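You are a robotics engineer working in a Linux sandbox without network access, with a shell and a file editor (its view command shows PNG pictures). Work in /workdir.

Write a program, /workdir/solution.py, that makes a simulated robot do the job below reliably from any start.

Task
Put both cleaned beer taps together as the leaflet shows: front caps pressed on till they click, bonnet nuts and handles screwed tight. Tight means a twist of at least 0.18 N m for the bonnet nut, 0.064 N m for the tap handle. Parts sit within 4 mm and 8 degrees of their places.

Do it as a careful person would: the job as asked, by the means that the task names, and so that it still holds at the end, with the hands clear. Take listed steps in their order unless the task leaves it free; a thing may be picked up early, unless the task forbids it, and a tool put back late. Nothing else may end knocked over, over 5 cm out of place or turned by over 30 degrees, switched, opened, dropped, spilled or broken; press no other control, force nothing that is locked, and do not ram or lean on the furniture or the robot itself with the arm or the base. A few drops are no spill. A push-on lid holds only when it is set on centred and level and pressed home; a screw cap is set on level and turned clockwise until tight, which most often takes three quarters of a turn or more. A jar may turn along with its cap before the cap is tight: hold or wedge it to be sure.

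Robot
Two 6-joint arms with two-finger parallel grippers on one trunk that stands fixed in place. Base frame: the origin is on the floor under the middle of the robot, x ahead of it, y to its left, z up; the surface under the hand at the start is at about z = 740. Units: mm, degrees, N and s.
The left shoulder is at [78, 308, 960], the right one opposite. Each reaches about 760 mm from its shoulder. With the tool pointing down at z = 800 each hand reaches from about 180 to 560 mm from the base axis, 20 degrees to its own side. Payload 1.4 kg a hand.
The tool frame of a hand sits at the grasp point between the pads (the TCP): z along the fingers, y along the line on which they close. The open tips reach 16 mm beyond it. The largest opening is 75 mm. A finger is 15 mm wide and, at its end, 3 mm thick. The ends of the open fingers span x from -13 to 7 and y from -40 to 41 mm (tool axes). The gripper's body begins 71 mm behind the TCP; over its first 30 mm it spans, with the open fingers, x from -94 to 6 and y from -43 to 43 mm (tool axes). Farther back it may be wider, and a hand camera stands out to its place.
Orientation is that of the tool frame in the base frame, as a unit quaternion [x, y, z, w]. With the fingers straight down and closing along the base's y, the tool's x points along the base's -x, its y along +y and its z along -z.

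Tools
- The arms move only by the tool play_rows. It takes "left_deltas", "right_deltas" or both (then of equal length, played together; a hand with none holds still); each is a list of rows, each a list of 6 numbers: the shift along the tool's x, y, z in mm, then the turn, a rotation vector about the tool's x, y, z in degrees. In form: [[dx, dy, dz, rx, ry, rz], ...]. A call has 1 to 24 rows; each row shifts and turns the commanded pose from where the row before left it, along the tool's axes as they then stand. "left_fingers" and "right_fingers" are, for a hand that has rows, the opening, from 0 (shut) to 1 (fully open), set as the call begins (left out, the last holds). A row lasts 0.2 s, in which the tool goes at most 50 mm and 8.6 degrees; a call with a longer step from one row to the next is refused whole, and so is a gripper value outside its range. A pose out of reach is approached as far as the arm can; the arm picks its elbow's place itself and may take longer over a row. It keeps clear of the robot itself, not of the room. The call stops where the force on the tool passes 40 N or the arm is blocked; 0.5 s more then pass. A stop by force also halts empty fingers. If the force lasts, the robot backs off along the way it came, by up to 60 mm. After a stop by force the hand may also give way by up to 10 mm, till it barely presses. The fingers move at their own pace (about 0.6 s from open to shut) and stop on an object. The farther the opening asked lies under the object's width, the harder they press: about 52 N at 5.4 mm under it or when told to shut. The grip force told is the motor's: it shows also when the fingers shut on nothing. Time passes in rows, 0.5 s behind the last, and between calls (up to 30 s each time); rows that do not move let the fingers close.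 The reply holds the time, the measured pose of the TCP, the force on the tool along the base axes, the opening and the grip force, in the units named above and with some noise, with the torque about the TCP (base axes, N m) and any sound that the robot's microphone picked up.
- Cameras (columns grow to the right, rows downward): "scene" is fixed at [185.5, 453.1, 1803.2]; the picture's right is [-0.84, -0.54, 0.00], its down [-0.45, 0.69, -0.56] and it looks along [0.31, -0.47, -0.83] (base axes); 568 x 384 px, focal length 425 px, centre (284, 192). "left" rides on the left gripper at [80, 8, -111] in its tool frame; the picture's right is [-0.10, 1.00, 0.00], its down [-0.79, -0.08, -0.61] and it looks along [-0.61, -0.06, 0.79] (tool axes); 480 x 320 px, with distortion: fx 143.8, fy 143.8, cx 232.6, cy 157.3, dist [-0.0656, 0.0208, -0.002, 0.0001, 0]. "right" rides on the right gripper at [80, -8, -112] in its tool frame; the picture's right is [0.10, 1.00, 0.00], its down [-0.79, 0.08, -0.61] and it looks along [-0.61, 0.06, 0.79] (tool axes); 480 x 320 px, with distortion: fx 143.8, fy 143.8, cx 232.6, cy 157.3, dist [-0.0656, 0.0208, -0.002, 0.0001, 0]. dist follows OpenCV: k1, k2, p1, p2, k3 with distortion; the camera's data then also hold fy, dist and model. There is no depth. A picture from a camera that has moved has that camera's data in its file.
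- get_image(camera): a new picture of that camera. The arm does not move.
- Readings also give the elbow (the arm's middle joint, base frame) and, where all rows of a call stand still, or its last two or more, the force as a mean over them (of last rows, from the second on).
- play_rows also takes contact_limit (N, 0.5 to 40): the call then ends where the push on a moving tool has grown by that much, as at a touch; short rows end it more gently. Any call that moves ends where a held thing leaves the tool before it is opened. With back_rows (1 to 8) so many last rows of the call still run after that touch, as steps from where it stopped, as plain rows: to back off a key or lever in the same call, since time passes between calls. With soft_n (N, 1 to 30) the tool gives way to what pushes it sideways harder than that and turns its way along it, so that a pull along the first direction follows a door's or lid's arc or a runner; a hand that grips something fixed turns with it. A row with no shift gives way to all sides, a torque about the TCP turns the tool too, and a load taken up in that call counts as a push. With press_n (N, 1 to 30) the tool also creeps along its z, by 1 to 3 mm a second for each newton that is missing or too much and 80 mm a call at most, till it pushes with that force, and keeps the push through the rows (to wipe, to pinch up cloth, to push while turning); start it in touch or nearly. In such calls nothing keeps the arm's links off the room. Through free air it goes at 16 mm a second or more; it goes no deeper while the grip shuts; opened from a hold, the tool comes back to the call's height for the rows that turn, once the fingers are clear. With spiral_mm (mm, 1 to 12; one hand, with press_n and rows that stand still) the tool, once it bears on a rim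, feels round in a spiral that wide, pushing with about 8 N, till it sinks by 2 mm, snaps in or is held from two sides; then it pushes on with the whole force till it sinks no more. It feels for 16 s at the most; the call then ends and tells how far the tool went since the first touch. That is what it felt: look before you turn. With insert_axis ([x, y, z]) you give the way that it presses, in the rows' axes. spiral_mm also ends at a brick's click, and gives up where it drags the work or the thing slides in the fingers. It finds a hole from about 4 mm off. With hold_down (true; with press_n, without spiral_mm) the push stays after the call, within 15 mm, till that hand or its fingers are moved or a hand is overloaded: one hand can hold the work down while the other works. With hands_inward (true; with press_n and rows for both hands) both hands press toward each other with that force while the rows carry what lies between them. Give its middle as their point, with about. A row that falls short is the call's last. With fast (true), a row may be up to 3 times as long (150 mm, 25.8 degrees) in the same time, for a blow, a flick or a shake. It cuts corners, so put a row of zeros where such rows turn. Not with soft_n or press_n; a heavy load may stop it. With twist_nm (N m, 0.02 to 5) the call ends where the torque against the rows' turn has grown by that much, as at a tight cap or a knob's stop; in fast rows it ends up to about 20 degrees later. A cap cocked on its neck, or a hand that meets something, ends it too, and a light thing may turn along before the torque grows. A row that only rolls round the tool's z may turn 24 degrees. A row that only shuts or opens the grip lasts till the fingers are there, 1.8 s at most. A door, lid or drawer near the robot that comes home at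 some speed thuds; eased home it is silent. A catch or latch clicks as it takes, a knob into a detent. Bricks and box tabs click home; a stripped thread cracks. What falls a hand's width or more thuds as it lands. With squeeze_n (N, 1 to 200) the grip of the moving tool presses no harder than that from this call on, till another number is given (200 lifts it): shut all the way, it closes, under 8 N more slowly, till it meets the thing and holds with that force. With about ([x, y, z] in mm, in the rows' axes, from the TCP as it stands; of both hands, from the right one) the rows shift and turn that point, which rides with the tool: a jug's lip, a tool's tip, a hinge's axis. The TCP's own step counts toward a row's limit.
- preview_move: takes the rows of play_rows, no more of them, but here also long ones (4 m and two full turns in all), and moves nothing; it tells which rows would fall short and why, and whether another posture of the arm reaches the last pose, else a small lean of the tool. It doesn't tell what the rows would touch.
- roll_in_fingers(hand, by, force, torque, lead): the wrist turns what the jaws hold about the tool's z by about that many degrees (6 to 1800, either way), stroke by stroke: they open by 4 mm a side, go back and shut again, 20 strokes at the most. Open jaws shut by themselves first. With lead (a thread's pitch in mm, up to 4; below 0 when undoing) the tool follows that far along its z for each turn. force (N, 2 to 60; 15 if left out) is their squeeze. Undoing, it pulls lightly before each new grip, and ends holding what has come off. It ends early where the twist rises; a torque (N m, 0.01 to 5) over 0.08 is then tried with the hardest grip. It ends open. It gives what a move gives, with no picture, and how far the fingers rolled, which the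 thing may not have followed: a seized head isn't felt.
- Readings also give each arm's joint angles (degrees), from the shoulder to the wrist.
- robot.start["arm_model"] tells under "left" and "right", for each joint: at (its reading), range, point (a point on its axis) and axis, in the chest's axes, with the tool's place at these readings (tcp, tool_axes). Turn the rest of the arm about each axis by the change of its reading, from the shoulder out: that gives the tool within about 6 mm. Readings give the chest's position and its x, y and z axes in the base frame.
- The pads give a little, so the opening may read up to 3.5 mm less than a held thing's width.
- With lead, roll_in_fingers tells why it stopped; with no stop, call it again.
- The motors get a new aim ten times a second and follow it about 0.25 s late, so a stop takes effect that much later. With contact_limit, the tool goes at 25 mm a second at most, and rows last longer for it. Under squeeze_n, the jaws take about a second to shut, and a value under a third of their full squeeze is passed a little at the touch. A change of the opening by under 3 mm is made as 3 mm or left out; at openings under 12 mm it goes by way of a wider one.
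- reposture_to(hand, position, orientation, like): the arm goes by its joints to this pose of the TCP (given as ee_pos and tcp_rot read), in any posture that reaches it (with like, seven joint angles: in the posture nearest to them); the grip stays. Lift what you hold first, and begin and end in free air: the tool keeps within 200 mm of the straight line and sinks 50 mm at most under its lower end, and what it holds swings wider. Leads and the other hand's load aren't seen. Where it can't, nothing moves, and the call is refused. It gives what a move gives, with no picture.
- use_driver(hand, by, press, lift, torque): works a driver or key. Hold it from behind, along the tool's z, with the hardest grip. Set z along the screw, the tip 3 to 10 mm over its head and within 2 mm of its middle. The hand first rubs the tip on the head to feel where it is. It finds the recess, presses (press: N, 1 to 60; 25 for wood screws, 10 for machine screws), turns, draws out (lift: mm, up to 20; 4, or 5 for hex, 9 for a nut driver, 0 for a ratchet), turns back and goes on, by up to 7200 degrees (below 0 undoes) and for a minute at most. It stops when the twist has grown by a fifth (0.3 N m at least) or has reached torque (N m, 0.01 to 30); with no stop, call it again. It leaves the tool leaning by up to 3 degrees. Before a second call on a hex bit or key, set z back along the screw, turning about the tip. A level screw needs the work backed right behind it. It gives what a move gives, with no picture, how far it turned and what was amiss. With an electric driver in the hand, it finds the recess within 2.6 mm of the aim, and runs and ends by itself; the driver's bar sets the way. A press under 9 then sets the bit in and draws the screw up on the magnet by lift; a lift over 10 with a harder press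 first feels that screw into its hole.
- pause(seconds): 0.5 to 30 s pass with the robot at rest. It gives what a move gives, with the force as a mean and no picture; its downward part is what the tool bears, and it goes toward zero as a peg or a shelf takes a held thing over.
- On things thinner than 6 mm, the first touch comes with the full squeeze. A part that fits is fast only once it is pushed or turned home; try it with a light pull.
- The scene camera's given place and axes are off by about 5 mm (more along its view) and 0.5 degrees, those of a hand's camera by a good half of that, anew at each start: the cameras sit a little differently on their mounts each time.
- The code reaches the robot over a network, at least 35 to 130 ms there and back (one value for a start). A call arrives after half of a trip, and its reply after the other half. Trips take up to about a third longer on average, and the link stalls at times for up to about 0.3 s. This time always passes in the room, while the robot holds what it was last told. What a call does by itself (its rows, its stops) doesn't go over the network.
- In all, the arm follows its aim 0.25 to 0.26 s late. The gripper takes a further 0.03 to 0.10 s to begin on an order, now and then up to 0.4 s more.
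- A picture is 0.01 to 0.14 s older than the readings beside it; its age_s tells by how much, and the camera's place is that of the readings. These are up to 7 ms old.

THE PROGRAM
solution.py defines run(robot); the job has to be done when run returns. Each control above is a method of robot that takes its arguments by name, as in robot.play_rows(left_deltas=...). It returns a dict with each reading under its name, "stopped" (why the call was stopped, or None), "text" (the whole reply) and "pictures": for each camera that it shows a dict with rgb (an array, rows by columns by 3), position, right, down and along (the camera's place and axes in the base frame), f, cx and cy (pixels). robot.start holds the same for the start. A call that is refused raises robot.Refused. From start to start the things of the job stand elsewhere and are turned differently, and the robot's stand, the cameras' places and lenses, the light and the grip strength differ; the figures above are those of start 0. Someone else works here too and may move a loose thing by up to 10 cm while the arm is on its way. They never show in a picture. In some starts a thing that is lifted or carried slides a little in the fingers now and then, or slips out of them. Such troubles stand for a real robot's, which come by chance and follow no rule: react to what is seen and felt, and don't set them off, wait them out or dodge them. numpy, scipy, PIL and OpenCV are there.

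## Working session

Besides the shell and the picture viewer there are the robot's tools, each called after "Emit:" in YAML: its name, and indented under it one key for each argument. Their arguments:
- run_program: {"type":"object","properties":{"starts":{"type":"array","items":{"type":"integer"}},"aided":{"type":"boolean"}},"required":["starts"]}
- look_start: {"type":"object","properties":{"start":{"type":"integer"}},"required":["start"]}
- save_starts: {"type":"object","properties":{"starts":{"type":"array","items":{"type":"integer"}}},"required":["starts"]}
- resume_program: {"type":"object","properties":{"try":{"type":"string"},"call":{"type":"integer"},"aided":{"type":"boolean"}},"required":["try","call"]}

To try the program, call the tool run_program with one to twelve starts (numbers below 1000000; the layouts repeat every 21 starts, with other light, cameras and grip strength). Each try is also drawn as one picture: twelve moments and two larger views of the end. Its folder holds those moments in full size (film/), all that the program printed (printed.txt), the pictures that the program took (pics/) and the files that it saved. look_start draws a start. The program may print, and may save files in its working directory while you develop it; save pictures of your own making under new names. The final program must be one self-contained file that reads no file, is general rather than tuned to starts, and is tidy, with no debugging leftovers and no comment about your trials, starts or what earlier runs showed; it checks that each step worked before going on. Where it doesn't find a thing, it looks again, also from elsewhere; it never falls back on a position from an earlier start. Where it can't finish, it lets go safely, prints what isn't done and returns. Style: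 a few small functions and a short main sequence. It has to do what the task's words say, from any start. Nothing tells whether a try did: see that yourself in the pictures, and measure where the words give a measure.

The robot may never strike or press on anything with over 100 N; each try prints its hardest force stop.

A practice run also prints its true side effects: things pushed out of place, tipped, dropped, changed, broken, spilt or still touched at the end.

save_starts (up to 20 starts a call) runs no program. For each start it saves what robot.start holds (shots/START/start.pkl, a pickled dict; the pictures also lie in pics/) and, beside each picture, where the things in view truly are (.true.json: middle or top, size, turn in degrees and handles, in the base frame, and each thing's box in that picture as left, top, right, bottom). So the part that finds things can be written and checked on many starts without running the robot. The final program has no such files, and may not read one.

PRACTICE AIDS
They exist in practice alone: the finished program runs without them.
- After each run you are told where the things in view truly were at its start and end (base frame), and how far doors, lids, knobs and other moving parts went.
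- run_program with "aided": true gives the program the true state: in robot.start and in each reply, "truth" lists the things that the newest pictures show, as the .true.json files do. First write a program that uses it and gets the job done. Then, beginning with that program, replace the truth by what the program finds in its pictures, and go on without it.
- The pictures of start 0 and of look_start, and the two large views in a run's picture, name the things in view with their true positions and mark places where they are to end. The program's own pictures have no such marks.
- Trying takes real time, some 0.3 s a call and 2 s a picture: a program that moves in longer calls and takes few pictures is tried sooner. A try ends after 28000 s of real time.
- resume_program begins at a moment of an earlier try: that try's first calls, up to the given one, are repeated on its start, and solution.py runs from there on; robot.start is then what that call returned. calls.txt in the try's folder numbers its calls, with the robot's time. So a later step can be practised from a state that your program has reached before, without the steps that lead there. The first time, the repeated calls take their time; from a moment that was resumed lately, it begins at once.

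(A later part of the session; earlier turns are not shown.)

```bash
cd /workdir; cat src/bench.py src/plan.py
```

```text
# ---------------------------------------------------------------- what stands where, and ways past it

PLAY, WIDE = 11, 14  # by how much the jaws open wider than a part, to take it and to swing round it
VIEWS = np.array([(yaw, pitch) for yaw in range(-90, 91, 10) for pitch in range(-10, 71, 10)])
SURVEY = [(-170, 420, 260, 0, 10), (40, 420, 260, 0, 20), (-70, 300, 210, 0, 20), (60, 200, 260, 0, 20),
          (110, 110, 290, -45, 50), (-150, 110, 260, 0, 10)]  # x and y of the point, distance, yaw and pitch
NEAR_VIEWS = [(-35, 45, .27), (0, 20, 0), (35, 45, .27)]


class Bench:
    """The two arms and the parts that are known."""

    def __init__(self, robot):
        station = find_station(Picture(robot.start["pictures"]["scene"]))
        self.arms = {side: Arm(robot, side, station) for side in (LEFT, RIGHT)}
        self.parts = [Part(kind, pose) for kind, pose in holders(LEFT) + holders(RIGHT)]
        self.walls, self.surveys, self.stale = np.maximum(150 - GRID[..., 0], 0), 0, True
        for arm in self.arms.values():
            arm.reposture(arm.model.solve(arm.home))

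    def gaps(self, poses, balls, but=None, most=24):
        """The gap between each ball and anything else, for each pose of the balls' frame."""
        points = (balls[:, :3] @ poses[:, :3, :3].transpose(0, 2, 1) + poses[:, None, :3, 3]).reshape(-1, 3)
        reach = most + balls[:, 3].max()
        i, j = np.int32((points - GRID[0, 0])[:, :2] / CELL).clip(0, np.subtract(self.walls.shape, 1)).T
        gaps = np.min([points[:, 2], STATION.gaps(points, reach), np.maximum(self.walls[i, j], points[:, 2] - 270)], 0)
        for part in self.parts:
            if part.in_hand is None and part is not but:
                gaps = np.minimum(gaps, part.kind.shape.gaps(local(part.pose, points), reach))
        return (gaps.reshape(-1, len(balls)) - balls[:, 3]).clip(None, most)

    def route(self, arm, goal):
        """Goes to the goal by the shortest way that keeps well clear."""
        arm.withdraw()
        start, balls = arm.pose, hand_balls(arm.side, round(arm.width))
        if arm.held:
            balls = np.vstack([balls, np.c_[apply(arm.held.in_hand, arm.held.kind.balls[:, :3]), arm.held.kind.balls[:, 3]]])

        def stops(pose, q):
            poses = np.array([shifted(pose, vec(-back, 0, up)) for back in (0, 50, 110) for up in (0, 40, 90, 160)][1:])
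            poses = np.vstack([poses, [pose @ frame(-Z * 50)]])
            return [(pose, q)] + [(T, arm.model.solve(T)) for T in poses[arm.model.rough(poses)[1] > 2]]

        leaving, coming = stops(start, arm.q), stops(goal, arm.model.solve(goal))
        ends, best = self.gaps(np.array([start, goal]), balls).min(1), (-np.inf,)
        ways = [tuple(zip(leaving[0], a, b, coming[0])) for a in leaving for b in coming]
        for way, keys in sorted(ways, key=lambda way: norm(np.diff(np.array(way[0])[:, :3, 3], axis=0)).sum()):
            poses = np.array([arm.model.tool(q) for q in between(keys, pace(way, 18))])
            gaps, away = self.gaps(poses, balls).min(1), cdist(poses[:, :3, 3], [start[:3, 3], goal[:3, 3]])
            spare = (gaps - np.minimum((ends - 1.5 + away / 8).min(1), 20)).min()
            if spare > 0:
                return arm.run(between(keys, pace(way, 40)))
            if spare > best[0] and gaps.min() > min(*ends, 4) - 2:
                best = spare, way, keys
        if len(best) == 1:
            raise Trouble("no clear way")
        arm.run(between(best[2], pace(best[1], 15)))

    def travel(self, arm, goal):
        """Takes one arm to the goal; the other stands aside first."""
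        other = self.arms[-arm.side]
        if norm((other.pose - other.aside)[:3, 3]) > 60:
            self.route(other, other.aside)
        self.route(arm, goal)

    def look(self, arm, *at):
        """A picture in which all but the given parts count as screens."""
        if arm.held:
            arm.held.pose = arm.pose @ arm.held.in_hand
        picture = arm.picture([(part.kind.shape, part.pose, 1.5) for part in self.parts])
        picture.screens += [(STATION, np.eye(4), -1)] + [(part.kind.shape, part.pose, 0) for part in self.parts if part not in at]
        return picture

    def glance(self, arm, point, distance, yaw, pitch, slant=.14):
        """Turns the hand's camera on the point, from as near to this yaw and pitch as it can; tells whether it could."""
        poses = np.array([tool((0, 0, 0), *view) for view in VIEWS])
        poses[:, :3, 3] = point - poses[:, :3, :3] @ (arm.model.mount()[:3, 3] + distance * unit(vec(-slant, 0, 1)))
        margin = arm.model.rough(poses)[1]
        heading = np.degrees(np.arctan2(*(point - apply(arm.model.base, arm.chain.points[0]))[1::-1]))
        cost = norm((VIEWS - (heading + yaw, pitch)) * (.6, 1)) + 60 / margin.clip(1)
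        usable = (margin > 2) & (self.gaps(poses, hand_balls(arm.side, round(arm.width))).min(1) > 16)
        for pose in poses[usable][np.argsort(cost[usable])[:3]]:
            with contextlib.suppress(Trouble):
                self.travel(arm, pose)
                return True
        return False

    def survey(self):
        """Looks over the bench with both hands for the loose parts, from other places each time."""
        loose, pictures = [part for part in self.parts if not part.fitted], []
        for side, arm in self.arms.items():
            self.travel(arm, arm.home)
            arm.fingers(75)
            pictures.append(self.look(arm, *loose))
            for x, y, distance, yaw, pitch in SURVEY:
                dx, dy, swing = RANDOM.normal(size=3) * 20 * min(self.surveys, 2)
                if self.glance(arm, vec(x + dx, side * y + dy, 0), distance, side * yaw + swing, pitch):
                    pictures.append(self.look(arm, *loose))
        pictures = [picture for picture in pictures if picture.placed]
        if len(pictures) < 4:
            raise Trouble("the station is not in sight")
        self.walls, self.parts = find_parts(pictures, [part for part in self.parts if part.fitted])
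        self.surveys, self.stale = self.surveys + 1, False

    def forget(self, part):
        """Gives up a part that is not where it was; if it was clearly there, the bench has changed."""
        self.parts.remove(part)
        self.stale |= part.support > .4

    def inspect(self, part):
        """Makes sure of a lying part's kind and pose from near by."""
        arm = min(self.arms.values(), key=lambda arm: norm(part.place - apply(arm.model.base, arm.chain.points[0])))
        if arm.width < 70:
            arm.withdraw()
            arm.fingers(75)
        pictures = [self.look(arm, part) for view in NEAR_VIEWS if self.glance(arm, part.place, 120 + part.kind.half, *view)]
        if pictures:
            found = identify(pictures, part.kind, part.pose)
            if found.support < .36 or any(found.overlaps(other) for other in self.parts if other.sure and other is not part):
                return self.forget(part)
            part.kind, part.pose, part.support = found.kind, found.pose, found.support
        part.sure = True

    def choose(self, kind, side):
        """A loose part of this kind, best one from this side."""
        for _ in range(8):
            likely = [part for part in self.parts if not part.fitted and part.kind in ((kind,) if part.sure else kind.like)]
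            if self.stale or not likely:
                self.survey()
                continue
            part = min(likely, key=lambda part: (part.kind is not kind, 200 * part.misses - side * part.place[1]))
            if not part.sure:
                self.inspect(part)
            if part.sure and part.kind is kind:
                return part
        raise Trouble(f"no {kind.name} found")

    def watch(self, arm):
        """Finds how the held part sits in the fingers, also if it has slid; only shifts across the line of sight show."""
        part, R = arm.held, arm.pose[:3, :3]
        picture, pose = self.look(arm, part), arm.pose @ part.gripped
        ray = unit(pose[:3, 3] - picture.eye)
        across = (np.eye(3) - np.outer(ray, ray)) @ R
        firm, slid = (Match([picture], part.kind.shape, pose, block_diag(across * (give, .5, give), R * .7), apply(arm.pose, PAD))
                      for give in (.7, 4))
        if slid.support > .4 and slid.score > firm.score + 7:
            firm, part.gripped = slid, inv(arm.pose) @ slid.pose
        part.pose = firm.pose if firm.support > .25 else pose
        part.in_hand = inv(arm.pose) @ part.pose
        return firm


# ---------------------------------------------------------------- planning grips

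SPINS = np.array([spin(Z * angle) for angle in range(0, 360, 10)])
LEANS = np.array([tool((0, 0, 0), 0, angle) for angle in range(-180, 180, 5)])
SIDES = SPINS[::18]
ENDS = spin(X * 90) @ SIDES
RIM = np.array([spin(X * angle) @ side for angle in range(-40, 41, 10) for side in SIDES])
ASKEW = np.array([spin(Z * angle) @ spin(X * tilt) for angle in range(0, 360, 5) for tilt in (-20, 0, 20)])
SPOTS = np.array([(x, y, 0) for y in (0, 60, -60, 120, -120) for x in (-160, -205)], float)
RAISE, BACK = frame(Z * 30), frame(-Z * 30)

# A way to hold a part: how the jaws may lie on it, where along its z, how far apart, how much higher at the most,
# at what further cost, with which point of the fingers, and by how much wider they open.
Hold = collections.namedtuple("Hold", "turns along width highest cost pad play", defaults=(5, 0, PAD, PLAY))
Grip = collections.namedtuple("Grip", "cost tool hold away")  # the tool's pose in the part's frame; the way in and out
Plan = collections.namedtuple("Plan", "cost arm pose grip target")
HOLDS = {PISTON: [Hold(SIDES, 10, 11), Hold(SIDES, 25, 7, 4, 6)],
         LEVER: [Hold(SPINS, 22, 8, 6)],
         HANDLE: [Hold(SPINS, along, width, 5, cost) for along, width, cost in ((-20, 20, 0), (-33, 18, 3), (0, 22, 3), (25, 25, 12))],
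         BADGE: [Hold(RIM, 10.7, 49.6, 9)],
         **{cup: [Hold(SPINS, 2, cup.width)] for cup in CUPS},
         **{ring: [Hold(SPINS, 3, ring.width), Hold(ENDS, 0, 12, 13, 10), Hold(ASKEW, 3, ring.width, 3, 25, PAD + Z * 4, 7)] for ring in RINGS}}


def finger_tips(opening):
    return np.array([(x, y * opening / 2 + thick, 16, 0) for x in (7, -3.5) for y in (1, -1) for thick in (0, y * 3)])


class Seat:
    """Where a part goes on. Its leading end (face from its middle) comes from lift above the mouth,
    meets the rim leaning and a little aside, and straightens as it goes depth in."""

    def __init__(self, kind, side):
        y = side * TAP_Y
        spigot, stem = frame((SPIGOT_X, y, BORE_Z)) @ AHEAD, frame((.5, y, 164))
        self.mouth, self.face, self.lift, self.lean, self.aside, self.depth = {
            PISTON: (spigot, 26, 22, 10, -2.2, 24),
            CAP: (spigot, 10, 22, -4, -1, 6),
            LEVER: (frame((0, y, 105)), 34, 36, 0, 0, 9),
            WASHER: (stem, 6, 20, -8, -2.5, 39),
            NUT: (stem, 11, 22, -8, -2.5, 41.6),
            COLLAR: (stem, 6, 20, -8, -2.5, 24),
            HANDLE: (stem, 47, 20, -8, -2.5, 6),
            BADGE: (frame((SLOT_X, side * SLOT_Y, BAR_TOP)), 35.5, 22, 8, -2.2, 16)}[kind]
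        self.kind, self.side, self.part = kind, side, None
        self.name = f"{'left' if side == LEFT else 'right'} {kind.name}"

    def pose(self, deeper=0):
        return self.mouth @ frame(Z * (self.face - self.depth - deeper))

    def offer(self, grip, depth, aside=0, across=0, lean=0):
        """The tool's pose in the mouth's frame; aside is the way in which the hand slides off when it is blocked."""
        slide = unit(grip[:3, 2] * (1, 1, 0))
        axis = np.cross(Z, slide)
        return frame(slide * aside + axis * across - Z * depth, turn(axis * lean)) @ frame(Z * self.face) @ grip

    def ways(self, grip):
        """For each way to turn the part about its axis: the mouth's pose, and poses that the tool has to pass."""
        mouths = self.mouth @ (SIDES if self.kind is LEVER else SPINS[:1] if self.kind in KEYED else SPINS)
        keys = [self.offer(grip, depth, self.aside, 0, self.lean) for depth in (-self.lift, 0)] + [self.offer(grip, self.depth)]
        return mouths, mouths[:, None] @ keys


class Spot:
    """A pose in which a part can lie on the table; it may be let go short of that by a tilt about the jaws' line."""

    def __init__(self, kind, pose, tilt=0):
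        self.kind, self.pose, self.tilt = kind, pose, tilt

    def ways(self, grip):
        poses = self.pose @ (SPINS if self.kind.round else SPINS[:1]) @ spin(grip[:3, 1] * self.tilt)
        tips = apply(grip, finger_tips(self.kind.width + PLAY)[:, :3])
        poses[:, 2, 3] = -np.minimum((poses[:, 2, :3] @ self.kind.corners.T).min(1), (poses[:, 2, :3] @ tips.T).min(1) - 2)
        poses = poses[poses[:, 2, 3] < self.pose[2, 3] + 7]
        return poses, np.stack([RAISE @ poses @ grip, poses @ grip], 1)


def awkward(bench, arm, poses, opening, part, stretch=0):
    """How awkward each tool pose is for the arm; endless where it is out of reach or touches something but the part."""
    q, margin = arm.model.rough(poses)
    margin = margin + stretch
    balls, room = hand_balls(arm.side, round(opening)), np.zeros(margin.shape)
    room[margin > 1] = (bench.gaps(poses[margin > 1], balls, part, 16) / (1 + .06 * norm(balls[:, :3] - PAD))).min(1)
    pitch, roll = np.degrees(np.arccos(-poses[..., 2, 2].clip(-1, 1))), np.degrees(np.arcsin(poses[..., 2, 1].clip(-1, 1)))
    cost = (15 / margin.clip(1) + 1.5 / room.clip(.01) + ((pitch - 45) / 20) ** 2 + (roll / 20) ** 2
            + ((q[..., 4] - 90) / 60) ** 2 + (q[..., 5] / 90) ** 2)
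    return np.where(room > .05, cost, np.inf)


def grips(bench, arm, part, pose, hold):
    """The ways to take the part in this pose with this hold, the best first; after a miss, others get their turn."""
    poses, opening = pose @ frame(Z * hold.along) @ hold.turns[:, None] @ LEANS @ frame(-hold.pad), hold.width + hold.play
    poses = poses[(poses[..., 2, 2] < -.3) & (arm.model.rough(poses)[1] > 0)]
    rise = sum(bench.gaps(shifted(poses, Z * up), finger_tips(opening), part, 2).min(1) < hold.play / 7.5 for up in range(hold.highest + 1))
    poses = shifted(poses, Z * rise[:, None])
    cost = awkward(bench, arm, poses, opening, part) * .6 + rise / 3 + hold.cost + RANDOM.uniform(0, 3 * part.misses, len(poses))
    best = [i for i in np.argsort(cost) if cost[i] < 100 and rise[i] <= hold.highest]
    poses, cost, ways, found = poses[best], cost[best], [], {}
    for away, length, further in ((Z, 30, 0), (-poses[:, :3, 2], 30, 3), (Z, 100, 9))[:1 if part.in_holder else 3]:
        way = [shifted(poses, away * distance) for distance in range(length, 0, -35)]
        costs = cost + awkward(bench, arm, np.array(way + [way[0] @ BACK]), opening, part, further / 3).mean(0) * .4 + further
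        ways += [Grip(c, inv(pose) @ T, hold, (out - T)[:3, 3]) for c, T, out in zip(costs, poses, way[0]) if c < 100]
    for grip in sorted(ways, key=lambda grip: grip.cost):
        look = grip.tool[:3, :3] if part.kind in KEYED and part.in_holder else grip.tool[2, :3]
        found.setdefault(tuple(look.round(1).flat), grip)
    return list(found.values())[:60]


def placing(bench, arm, part, grip, width, target):
    """The cost of the best way to bring the part to a seat or spot with this grip, and the target's pose for it."""
    poses, keys = target.ways(grip)
    cost = awkward(bench, arm, keys, width + 8, part).mean(1)
    return (cost.min(), poses[cost.argmin()]) if len(cost) else (np.inf, None)


def best_plan(bench, part, pose, targets):
    """The best plan to bring the part from this pose to one of the targets, each given with a further cost."""
    best = Plan(np.inf, None, None, None, None)
    alike = [pose, pose @ spin(X * 180)][:1 + (part.kind in RINGS)]
    for hold, arm, pose in itertools.product(HOLDS[part.kind], bench.arms.values(), alike):
        for grip, (further, target) in itertools.product(grips(bench, arm, part, pose, hold) if hold.cost < best.cost else [], targets):
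            if grip.cost + further + 1 < best.cost:
                cost = grip.cost + further + placing(bench, arm, part, grip.tool, hold.width, target)[0]
                best = min(best, Plan(cost, arm, pose, grip, target), key=lambda plan: plan.cost)
    return best


def free_spots(bench, part, side):
    """Spots on the free table, each with the cost of going on from there to the part's seat on this side."""
    kind, seat, spots = part.kind, Seat(part.kind, side), []
    room = cdist(SPOTS, [other.place for other in bench.parts if other is not part] + [Z * 999]).min(1).clip(0, 110)
    for place, rest in itertools.product(SPOTS[np.argsort(-room, kind="stable")[[0, 2]]], rests(kind, 45)):
        if not .2 < abs(rest[2, 2]) < .99:
            pose = resting(kind, rest, place)
            far = 60 + 10 * rest[0, 2] + 30 * max(-rest[2, 2], 0)
            cost = 6 + min(best_plan(bench, Part(kind, pose), pose, [(0, seat)]).cost, far) + 4 * (abs(rest[2, 2]) < .2)
            spots += [(cost + abs(tilt) / 4, Spot(kind, pose, tilt)) for tilt in ((0, -22, 22) if kind in CUPS + RINGS else (0,))]
    return sorted(spots, key=lambda spot: spot[0])


def plan_fetch(bench, part, seat):
    """The plan to take the part straight to its seat, or else to a spot from which that is easier."""
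    direct = best_plan(bench, part, part.pose, [(0, seat)])
    if direct.cost < 22:
        return direct
    return min(direct, best_plan(bench, part, part.pose, free_spots(bench, part, seat.side)), key=lambda plan: plan.cost)


def cramped(bench):
    """The lying parts that are hard to take, or will be once the taps are built."""
    built = copy.copy(bench)
    built.parts = bench.parts + [Part(kind, Seat(kind, side).pose()) for kind in (CAP, NUT, HANDLE) for side in (LEFT, RIGHT)]

    def cost(bench, part):
        return min([grip.cost for arm in bench.arms.values() for grip in grips(bench, arm, part, part.pose, HOLDS[part.kind][0])] + [99])

    return [part for part in bench.parts if part.kind in RINGS + CUPS and cost(built, part) > min(cost(bench, part) + 8, 16)]


def plan_strokes(bench, part, point):
    """The arm and the tool poses, 7.5 degrees apart, of the best stroke to turn the part clockwise."""
    best = (np.inf, None, None)
    for arm, pitch in itertools.product(bench.arms.values(), (35, 45, 55)):
        poses = np.array([tool(point, yaw, pitch) @ frame(-PAD) for yaw in np.arange(105, -106, -7.5)])
        cost = np.maximum(*(awkward(bench, arm, poses @ back, part.kind.width + WIDE, part) for back in (np.eye(4), BACK)))
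        for count in (13, 10, 7):
            for i in range(len(poses) - count + 1):
                best = min(best, (cost[i:i + count].max() + 80 / count, arm, poses[i:i + count]), key=lambda plan: plan[0])
    if best[1] is None:
        raise Trouble("no room to turn it")
    return best[1:]
```

```bash
cd /workdir; cat src/job.py src/aid.py; cat st.sh
```

```text
# ---------------------------------------------------------------- the job

SEARCH = [(0, 0), (-1.5, 0), (1.5, 0), (0, 1), (0, -1), (-3, 0), (3, 0)]
FINGER_TIP = vec(-3.5, 0, 16)
THREADS = {NUT: (133, 4.4), HANDLE: (184, 5)}  # height at which it is turned, and how far it goes down


def grasp(arm, width, squeeze=200):
    arm.fingers(0, squeeze)
    if arm.width < 3 or abs(arm.width - width) > 4:
        raise Trouble("the fingers missed the part")


def let_go(arm):
    arm.rest()
    arm.fingers(arm.width + PLAY + 1)
    if arm.held:
        arm.held.pose = arm.pose @ arm.held.in_hand
        arm.held.in_hand = arm.held = None
    arm.note_exit(-arm.pose[:3, 2], 40)
    arm.withdraw()


def pick(bench, part, plan):
    """Comes down on the part in stages, finding it anew at each, and takes it."""
    arm, grip, kind, pictures = plan.arm, plan.grip, part.kind, []
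    part.sure, part.misses = part.in_holder, part.misses + 1
    if arm is None:
        raise Trouble(f"no way to take the {kind.name}")
    part.pose = plan.pose
    arm.withdraw()
    arm.fingers(grip.hold.width + grip.hold.play)
    bench.travel(arm, shifted(part.pose @ grip.tool, grip.away) @ BACK)
    arm.note_exit(unit(grip.away - arm.pose[:3, 2] * 30), 0)
    stages = [(distance, (2, 2, 4)) for distance in np.arange(norm(grip.away) - 5, 20, -35)]
    for distance, tolerance in stages + [(4, (1.5, 1.5, 3)), (0, (1.2, 1.2, .8))]:
        pictures.append(bench.look(arm, part))
        found = locate(pictures, kind, plan.pose, 1.5)
        if locate(pictures[-1:], kind, found.pose, .5).support < .25:
            bench.forget(part)
            raise Trouble(f"the {kind.name} is not where it was")
        part.pose = found.pose
        goal = shifted(part.pose @ grip.tool, unit(grip.away) * distance)
        if distance:
            arm.line(goal, 14)
        arm.settle(goal, tolerance, lean=2 if distance else 1.2)
    part.sure = False
    grasp(arm, grip.hold.width)
    bench.look(arm, part)
    part.in_hand = part.gripped = inv(arm.pose) @ part.pose
    part.in_hand[1, 3], part.misses, arm.held = 0, 0, part
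    arm.note_exit(unit(grip.away + Z * 6), norm(grip.away))
    arm.withdraw()


def placing_held(bench, arm, target):
    return placing(bench, arm, arm.held, inv(arm.held.in_hand), arm.width - 3, target)


def put_down(bench, arm, spots):
    """Lays the held part on the best of the spots."""
    part, spot = arm.held, min(spots, key=lambda spot: spot[0] + placing_held(bench, arm, spot[1])[0])[1]
    cost, pose = placing_held(bench, arm, spot)
    if cost == np.inf:
        raise Trouble(f"no place for the {part.kind.name}")
    bench.travel(arm, RAISE @ pose @ inv(part.in_hand))
    arm.note_exit(Z, 0)
    for height in (6, -1.5):
        bench.watch(arm)
        arm.line(frame(Z * height) @ pose @ inv(part.in_hand), 6)
    let_go(arm)
    part.pose = spot.pose


def lay_aside(bench, arm, side):
    put_down(bench, arm, free_spots(bench, arm.held, side))


def make_room(bench, seat):
    """Looks the bench over, and moves the parts that the built taps would hem in."""
    if bench.stale:
        bench.survey()
    for part in cramped(bench):
        bench.inspect(part)
        plan = best_plan(bench, part, part.pose, free_spots(bench, part, seat.side))
        if part.sure and plan.arm:
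            pick(bench, part, plan)
            lay_aside(bench, plan.arm, seat.side)


def fetch(bench, seat):
    """Gets a part for the seat into a hand, by way of the table if it lies badly; gives the arm."""
    for _ in range(5):
        arm = next((arm for arm in bench.arms.values() if arm.held), None)
        if arm is None:
            part = bench.choose(seat.kind, seat.side)
            plan = plan_fetch(bench, part, seat)
            pick(bench, part, plan)
            if plan.target is not seat:
                lay_aside(bench, plan.arm, seat.side)
                continue
            arm = plan.arm
        if arm.held.kind is seat.kind and placing_held(bench, arm, seat)[0] < np.inf:
            return arm
        lay_aside(bench, arm, seat.side)
    raise Trouble(f"no good grip on the {seat.kind.name}")


def aim(bench, arm, goal, tip):
    """Steers the held part by sight until its tip is where it is in the goal pose."""
    part, tolerance = arm.held, .7 + .7 * abs(goal[:3, 2])
    for _ in range(3):
        bench.watch(arm)
        error = abs(step_to(goal @ frame(tip), part.pose @ frame(tip)))
        if (error < np.r_[tolerance * 1.3, 2.5, 2.5, 2.5]).all():
            return
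        if error[:3].max() > 3.5:
            arm.line(goal @ inv(part.in_hand), 4)
        arm.settle(goal @ inv(part.in_hand), tolerance, apply(part.in_hand, tip), 2)


def insert(bench, arm, seat):
    """Feels the held part into its mouth and brings it to its depth; tells whether it went."""
    part, tip, entry = arm.held, -Z * seat.face, min(seat.depth + 4, 13)
    mouth = placing_held(bench, arm, seat)[1]

    def hand(*key):
        return mouth @ seat.offer(inv(part.in_hand), *key)

    def reached(depth):
        end = local(mouth, apply(arm.pose @ part.in_hand, tip))
        return -end[2] > depth and norm(end[:2]) < 4.5

    for aside, across in SEARCH:
        leaning = seat.aside + aside, across, seat.lean
        bench.travel(arm, hand(-seat.lift, *leaning))
        bench.watch(arm)
        arm.rest()
        arm.note_exit(mouth[:3, 2], 0)
        arm.line(hand(-6, *leaning), 8)
        aim(bench, arm, hand(-3.5, *leaning) @ part.in_hand, tip)
        keys = [(-3.5, *leaning), (0, *leaning), (7, aside, across, seat.lean), (entry, 0, 0, 0)]
        arm.follow([hand(*key) for key in between(keys, np.interp(range(1, 36), (0, 3, 21, 35), range(4)))])
        if reached(3) and seat.depth > 10:
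            arm.line(hand(seat.depth + 4 * (seat.kind is not PISTON)), 4)
        if reached(max(seat.depth - 4, 3)):
            return True
    return False


def press_cap(arm):
    """Presses harder and harder until the cap clicks; the soft wrist passes on a hard push only along the hand."""
    q, tip, along = arm.q, arm.held.in_hand[:3, 3], arm.pose[:3, 2]
    arm.snapped, force = False, np.zeros(3)
    for push in range(13, 36, 3):
        last, force = force, 11 * X + (push - 11) * along / along[0]
        arm.play([q + arm.bearing(q, f, tip) for f in between([last, force], (.3, .7, 1, 1, 1))])
        if arm.snapped:
            break
    arm.play([q + arm.bearing(q, f, tip) for f in np.linspace(force, 0, 6)])
    if not arm.snapped:
        raise Trouble("the front cap does not click")


def check(bench, arm, part, pose):
    """Makes sure by a picture, and by more from elsewhere if in doubt, that the part sits in this pose and no higher."""
    part.pose, part.fitted, pictures = pose, False, []
    for view in [None] + NEAR_VIEWS:
        if view is None or bench.glance(arm, part.place, 130 + part.kind.half, *view):
            pictures.append(bench.look(arm, part))
            match = Match(pictures, part.kind.shape, pose, np.diag(np.r_[.5 + 3.5 * abs(pose[:3, 2] * Z), 1, 1, .01]))
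            if match.support > .25 and match.step[2] < 2.8:
                part.fitted = True
                return
    if match.support > .25:
        part.pose, part.sure = match.pose, True
    elif part in bench.parts:
        bench.forget(part)
    raise Trouble(f"the {part.kind.name} does not sit at its place")


def put_on(bench, seat):
    arm = fetch(bench, seat)
    part = seat.part = arm.held
    if not insert(bench, arm, seat):
        if seat.kind is not LEVER:
            lay_aside(bench, arm, seat.side)
        raise Trouble(f"the {part.kind.name} does not go on")
    if seat.kind is CAP:
        press_cap(arm)
    let_go(arm)
    if seat.kind is not PISTON:
        check(bench, arm, part, seat.pose())


def push_home(bench, seat):
    """Pushes the piston to its stop with the shut fingers."""
    def finger(x):
        return tool((x, seat.side * TAP_Y, BORE_Z - 10), 0, 40) @ frame(-FINGER_TIP)

    arm = min(bench.arms.values(), key=lambda arm: awkward(bench, arm, np.array([finger(-85), finger(-42)]), 0, seat.part).sum())
    bench.travel(arm, finger(-88))
    bench.look(arm)
    arm.fingers(0)
    arm.note_exit(-X, 0)
    arm.settle(finger(-75), (3, 1, 2))
    for x in (-50, -22):
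        bench.look(arm)
        arm.line(finger(x), 4)
    end = apply(arm.pose, FINGER_TIP)[0]
    arm.withdraw()
    if abs(end + 39) > 3.5:
        raise Trouble("the piston is not at its stop")
    seat.part.pose, seat.part.fitted = seat.pose(27), True


def screw(bench, seat):
    """Turns the part stroke by stroke until the twist stays well above that of free turning."""
    part, (height, drop) = seat.part, THREADS[seat.kind]
    arm, poses = plan_strokes(bench, part, vec(*seat.mouth[:2, 3], height))
    arm.fingers(part.kind.width + WIDE)
    bench.travel(arm, poses[0] @ BACK)
    bench.look(arm)
    arm.note_exit(-arm.pose[:3, 2], 0)
    arm.line(poses[0], 12)
    bench.look(arm)
    pieces, twists, high = np.split(poses[1:], len(poses) // 3), [], 0
    for n in range(100):
        if n % len(pieces) == 0:
            if n:
                arm.fingers(part.kind.width + WIDE)
                arm.follow(poses[::-1])
            arm.settle(poses[0], 2, lean=3)
            arm.rest()
            grasp(arm, part.kind.width, 28)
        arm.follow(pieces[n % len(pieces)], relax=False)
        twists.append(arm.reply[arm.name + "_wrist_torque"][2])
        free = np.median(twists[n % len(pieces):-1:len(pieces)] or [.2])
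        high = (high + 1) * (twists[-1] > min(free + .2, .4))
        if high == 2:
            let_go(arm)
            return check(bench, arm, part, seat.pose(drop))
    raise Trouble(f"the {part.kind.name} does not get tight")


def clear_hand(bench, arm):
    if arm.held:
        lay_aside(bench, arm, arm.side)
    bench.route(arm, arm.aside)


def recover(bench):
    """Gets the hands out of tight places after a trouble, and gives up a part that has slipped out."""
    for arm in bench.arms.values():
        arm.rest()
        if arm.held:
            arm.fingers(0)
        if arm.held and arm.width < 3:
            bench.forget(arm.held)
            arm.held, bench.stale = None, True
        if arm.exit and not arm.held:
            arm.fingers(arm.width + PLAY)
        arm.withdraw()


def attempt(bench, action, target):
    """Tries a step several times; tells whether it worked."""
    for _ in range(7):
        try:
            action(bench, target)
            return True
        except Trouble as trouble:
            print(f"{target.name}: {trouble}")
            with contextlib.suppress(Trouble):
                recover(bench)
    return False


def leaflet():
    """The steps in their order: the left tap, the right tap, the badges."""
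    tap = [(PISTON, push_home), (CAP,), (LEVER,), (WASHER,), (NUT, screw), (COLLAR,), (HANDLE, screw)]
    parts = [(Seat(kind, side), after) for side in (LEFT, RIGHT) for kind, *after in tap] + [(Seat(BADGE, side), []) for side in (LEFT, RIGHT)]
    return [(action, seat) for seat, after in parts for action in (put_on, *after)]


def run(robot):
    bench, steps = Bench(robot), leaflet()
    attempt(bench, make_room, steps[0][1])
    while steps and attempt(bench, *steps[0]):
        steps.pop(0)
    if steps:
        print("Not done:", ", ".join(dict.fromkeys(seat.name for _, seat in steps)))
    for arm in sorted(bench.arms.values(), key=lambda arm: not arm.held):
        attempt(bench, clear_hand, arm)




# ================================================================ dev only
import pickle, time, traceback, zlib, base64
KINDS = {'valve piston': PISTON, 'front cap': CAP, 'ball lever': LEVER, 'ball washer': WASHER, 'bonnet nut': NUT, 'brass collar': COLLAR, 'tap handle': HANDLE, 'beer badge': BADGE, 'water badge': BADGE}
BYNAME = {k.name: k for k in KINDS.values()}
class Cap(Exception): pass
class Rec:
    cap = 2300
    def __init__(s, robot):
        s._r = robot; s.start = robot.start; s.n = 0; s.Refused = robot.Refused; s.log = []; s.lines = []; s.states = {}; s.truth = robot.start.get('truth', []); s.t = 0; s.O = None
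    def __getattr__(s, name):
        f = getattr(s._r, name)
        def g(**kw):
            if s.n > s.cap: raise Cap()
            try: r = f(**kw)
            except s.Refused as e: say('REFUSED', name, e); raise
            s.n += 1; s.t = r.get('time_s', s.t); s.truth = r.get('truth', s.truth)
            s.log.append((s.n, name, kw, {k: v for k, v in r.items() if k != 'pictures'}))
            odd = [l for l in r.get('text', '').splitlines() if not l.startswith(('left', 'right', 'time_s', 'chest'))] if name != 'get_image' else []
            if odd or r.get('stopped'): say('   !', name, r.get('stopped'), *odd)
            return r
        return g
    def save(s):
        pickle.dump(dict(log=s.log, O=s.O, states=s.states, start={k: v for k, v in s.start.items() if k != 'pictures'}), open('log.pkl', 'wb'))
        open('dev.txt', 'w').write('\n'.join(s.lines) + '\n')
def fmt(v, n=1): return '[' + ' '.join(f'{x:.{n}f}' for x in np.ravel(v)) + ']'
def ang(T): return f"y{np.degrees(np.arctan2(T[1,2],T[0,2])):.0f}p{np.degrees(np.arccos(-T[2,2])):.0f}r{np.degrees(np.arcsin(T[2,1])):.0f}{'F' if T[2,0]>0 else ''}"
def say(*a): REC.lines.append(f'{REC.n} {REC.t:.0f}s ' + ' '.join(map(str, a)))
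def origin(truth):
    lv = [t['centre'] for t in truth if t['name'] == 'ball lever']
    return np.array([lv[0][0] + 60, lv[0][1] - (360 if lv[0][1] > 0 else -240), 740.]) if lv else None
def tr(P, place=None):
    place = P.place if place is None else place
    T = [t for t in REC.truth if KINDS.get(t['name']) in P.kind.like]
    if not T or REC.O is None: return '-'
    t = min(T, key=lambda t: norm(t['centre'] - REC.O - place))
    return f"T{'' if KINDS[t['name']] is P.kind else t['name']}{fmt(t['centre'] - REC.O, 0)}y{t['yaw']:.0f}t{t.get('tilt', 0):.0f}"
def wrap(owner, name, after=None, before=None):
    f = owner[name] if isinstance(owner, dict) else getattr(owner, name)
    def g(*a, **k):
        if before: before(*a, **k)
        r = f(*a, **k)
        if after: after(r, *a, **k)
        return r
    owner.__setitem__(name, g) if isinstance(owner, dict) else setattr(owner, name, g)
def state(b, steps):
    idx = lambda p: b.parts.index(p) if p in b.parts else None
    return copy.deepcopy(dict(n=REC.n, O=REC.O, left=len(steps), walls=zlib.compress(np.uint8(b.walls.clip(0, 250)).tobytes()), surveys=b.surveys, stale=b.stale,
        parts=[dict(vars(p), kind=p.kind.name) for p in b.parts], seat=idx(steps[0][1].part) if steps else None,
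        arms={s: dict({k: v for k, v in vars(a).items() if k not in ('robot', 'reply')}, chain=vars(a.chain), model={k: v for k, v in vars(a.model).items() if k != 'chain'}, held=idx(a.held)) for s, a in b.arms.items()}))
def revive(st, robot):
    def make(c, d, **k):
        o = c.__new__(c); o.__dict__.update(d, **k); return o
    b = make(Bench, dict(surveys=st['surveys'], stale=st['stale'], walls=np.float32(np.frombuffer(zlib.decompress(st['walls']), np.uint8)).reshape(GRID.shape[:2])))
    b.parts = [make(Part, d, kind=BYNAME[d['kind']]) for d in st['parts']]; b.arms = {}
    for s, d in st['arms'].items():
        chain = make(Chain, d['chain'])
        b.arms[s] = make(Arm, d, robot=robot, chain=chain, model=make(Calibration, d['model'], chain=chain), held=None if d['held'] is None else b.parts[d['held']])
    steps = leaflet()[len(leaflet()) - st['left']:]
    if st['seat'] is not None: steps[0][1].part = b.parts[st['seat']]
    return b, steps
def trace():
    G = globals()
    def pic(p, b, a, *at):
        REC.log[-1][3]['pic'] = (a.name, p.pose, a.pose, a.width, a.model.support, [(q.kind.name, q.pose, q in at) for q in b.parts])
        if a.model.support < .4: say('   unplaced', a.name, f'{a.model.support:.2f}')
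    wrap(Bench, 'look', pic)
    wrap(Bench, 'survey', lambda r, b: say('survey', *[f'{p.kind.name.split()[-1]}{fmt(p.place, 0)}{p.support:.2f}' for p in b.parts if not p.fitted]))
    wrap(Bench, 'inspect', lambda r, b, p: say('  inspect', p.kind.name, 'sure' if p.sure else 'GONE', fmt(p.place), fmt(p.pose[:3, 2], 2), f'{p.support:.2f}', tr(p)))
    wrap(G, 'plan_fetch', lambda r, b, p, s: say('  plan', f'{r.cost:.1f}', r.arm and (r.arm.name + ' ' + f'w{r.grip.hold.width} ' + ('' if norm(r.grip.away - Z * 30) < 1 else fmt(r.grip.away, 0)) + ang(r.pose @ r.grip.tool) + ('' if r.target is s else ' DETOUR ' + fmt(r.target.pose[:3, 3], 0) + fmt(r.target.pose[:3, 2])))))
    wrap(G, 'grasp', lambda r, a, k, sq=200: sq == 200 and say('  grasp', a.width, fmt(apply(a.pose, PAD))))
    wrap(G, 'put_down', lambda r, b, a, spots: say('  put down', ang(a.pose), fmt(REC.part.place, 0), fmt(REC.part.pose[:3, 2])), lambda b, a, spots: setattr(REC, 'part', a.held))
    wrap(G, 'pick', lambda r, b, p, pl: setattr(p, 'g0', p.gripped) or say('  picked', fmt(p.place), tr(p), 'Gerr', fmt(step_to(inv(pl.grip.tool), p.in_hand))))
    def watched(m, b, a):
        p = a.held; old = getattr(p, 'g0', p.gripped); p.g0 = p.gripped
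        if old is not p.gripped: say('   SLID', fmt(step_to(old, p.gripped)), fmt(p.place), tr(p))
        T = [t for t in REC.truth if KINDS.get(t['name']) is p.kind]
        if T and REC.O is not None:
            t = min(T, key=lambda t: norm(t['centre'] - REC.O - p.place)); tilt = np.degrees(np.arccos(p.pose[2, 2]))
            e, dt = (t['centre'] - REC.O - p.place) @ a.pose[:3, :3], t.get('tilt', 0) - (abs(tilt - 90) if p.kind is PISTON else tilt)
            if norm(e) > 3 or abs(dt) > 5: say('   OFF', fmt(e), f'tilt {dt:.0f}', f'{m.support:.2f}')
        REC.watch = f'{m.support:.2f}'
    wrap(Bench, 'watch', watched)
    wrap(G, 'aim', lambda r, b, a, goal, tip: say('  aim', fmt(step_to(goal @ frame(tip), a.held.pose @ frame(tip))), REC.watch, fmt(a.held.place), tr(a.held), ang(a.pose)))
    def inserted(r, b, a, s): say('  in' if r else '  NOT IN', fmt(step_to(s.pose(), a.pose @ a.held.in_hand)[:3]))
    wrap(G, 'insert', inserted)
    wrap(Arm, 'withdraw', None, lambda a: a.held and a.exit and a.held.place[2] > 90 and say('   out from', fmt((a.pose @ a.held.in_hand)[:3, 3])))
    wrap(G, 'check', lambda r, b, a, p, T: say('  check', tr(p), REC.match))
    wrap(G, 'cramped', lambda r, b: r and say('cramped', *[p.kind.name + fmt(p.place, 0) for p in r]))
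    wrap(Match, '__init__', lambda r, m, *a, **k: setattr(REC, 'match', f'{m.support:.2f} {fmt(m.step[:3])}'))
    wrap(G, 'plan_strokes', lambda r, *a: say('  strokes', r[0].name, ang(r[1][0]), len(r[1])))
    def ran(r, a, path, relax=True):
        if not relax:
            if 'twist' not in REC.lines[-1]: say('  twist')
            REC.lines[-1] += f" {a.reply[a.name + '_wrist_torque'][2] * 100:.0f}"
    wrap(Arm, 'run', ran)
    wrap(G, 'push_home', lambda r, b, s: say('  pushed', tr(s.part)))
    wrap(G, 'recover', None, lambda b: say('TROUBLE', REC.trouble, REC.match))
    wrap(Trouble, '__init__', lambda r, t, *a: setattr(REC, 'trouble', a and a[0]))
def begin(robot):
    global REC
    REC = Rec(robot); REC.match = REC.trouble = ''; trace()
    if 'STATES' not in globals():
        REC.O = origin(REC.truth); return Bench(REC), leaflet()
    now = robot.start if 'left_ee_pos' in robot.start else robot.pause(seconds=.5)
    sts = pickle.loads(zlib.decompress(base64.b64decode(STATES)))
    key = min(sts, key=lambda k: sum(norm(d['q'] - np.array(now[d['name'] + '_joint angles'])[JOINTS]) for d in sts[k]['arms'].values()))
    st = sts[key]; REC.n, REC.O = st['n'] + (now is not robot.start), st['O']; print('from', key)
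    b, steps = revive(st, REC)
    for a in b.arms.values(): a.read(now)
    return b, steps
def run(robot):
    t = time.time()
    try:
        bench, steps = begin(robot); stop = globals().get('STOP', 99)
        if 'STATES' not in globals(): attempt(bench, make_room, steps[0][1])
        while steps and stop:
            REC.states[len(leaflet()) - len(steps)] = state(bench, steps); say(f'#{len(leaflet()) - len(steps)}', steps[0][0].__name__, steps[0][1].name)
            if not attempt(bench, *steps[0]): print('NOT DONE', steps[0][1].name); say('NOT DONE', REC.trouble); break
            steps.pop(0); stop -= 1
        for arm in sorted(bench.arms.values(), key=lambda arm: not arm.held): attempt(bench, clear_hand, arm)
        say('END')
    except Cap: print('CAP'); say('CAP')
    except Exception: traceback.print_exc(); say(traceback.format_exc())
    REC.save(); print('real', round(time.time() - t), 'cpu', round(time.process_time()))
#!/usr/bin/env python3
"""st.sh RUN STEP [RUN STEP ...] [stop=N]"""
import sys,pickle,zlib,base64
out={};A=[a for a in sys.argv[1:] if '=' not in a];stop=[a[5:] for a in sys.argv if a.startswith('stop=')]
for run,k in zip(A[::2],A[1::2]):
    st=out[f'{run}#{k}']=pickle.load(open(f'/workdir/runs/{run}/log.pkl','rb'))['states'][int(k)];print(run,k,'call',st['n'])
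open('/workdir/src/st.py','w').write('\nSTATES = %r\n'%base64.b64encode(zlib.compress(pickle.dumps(out)))+''.join(f'STOP = {s}\n' for s in stop))
```

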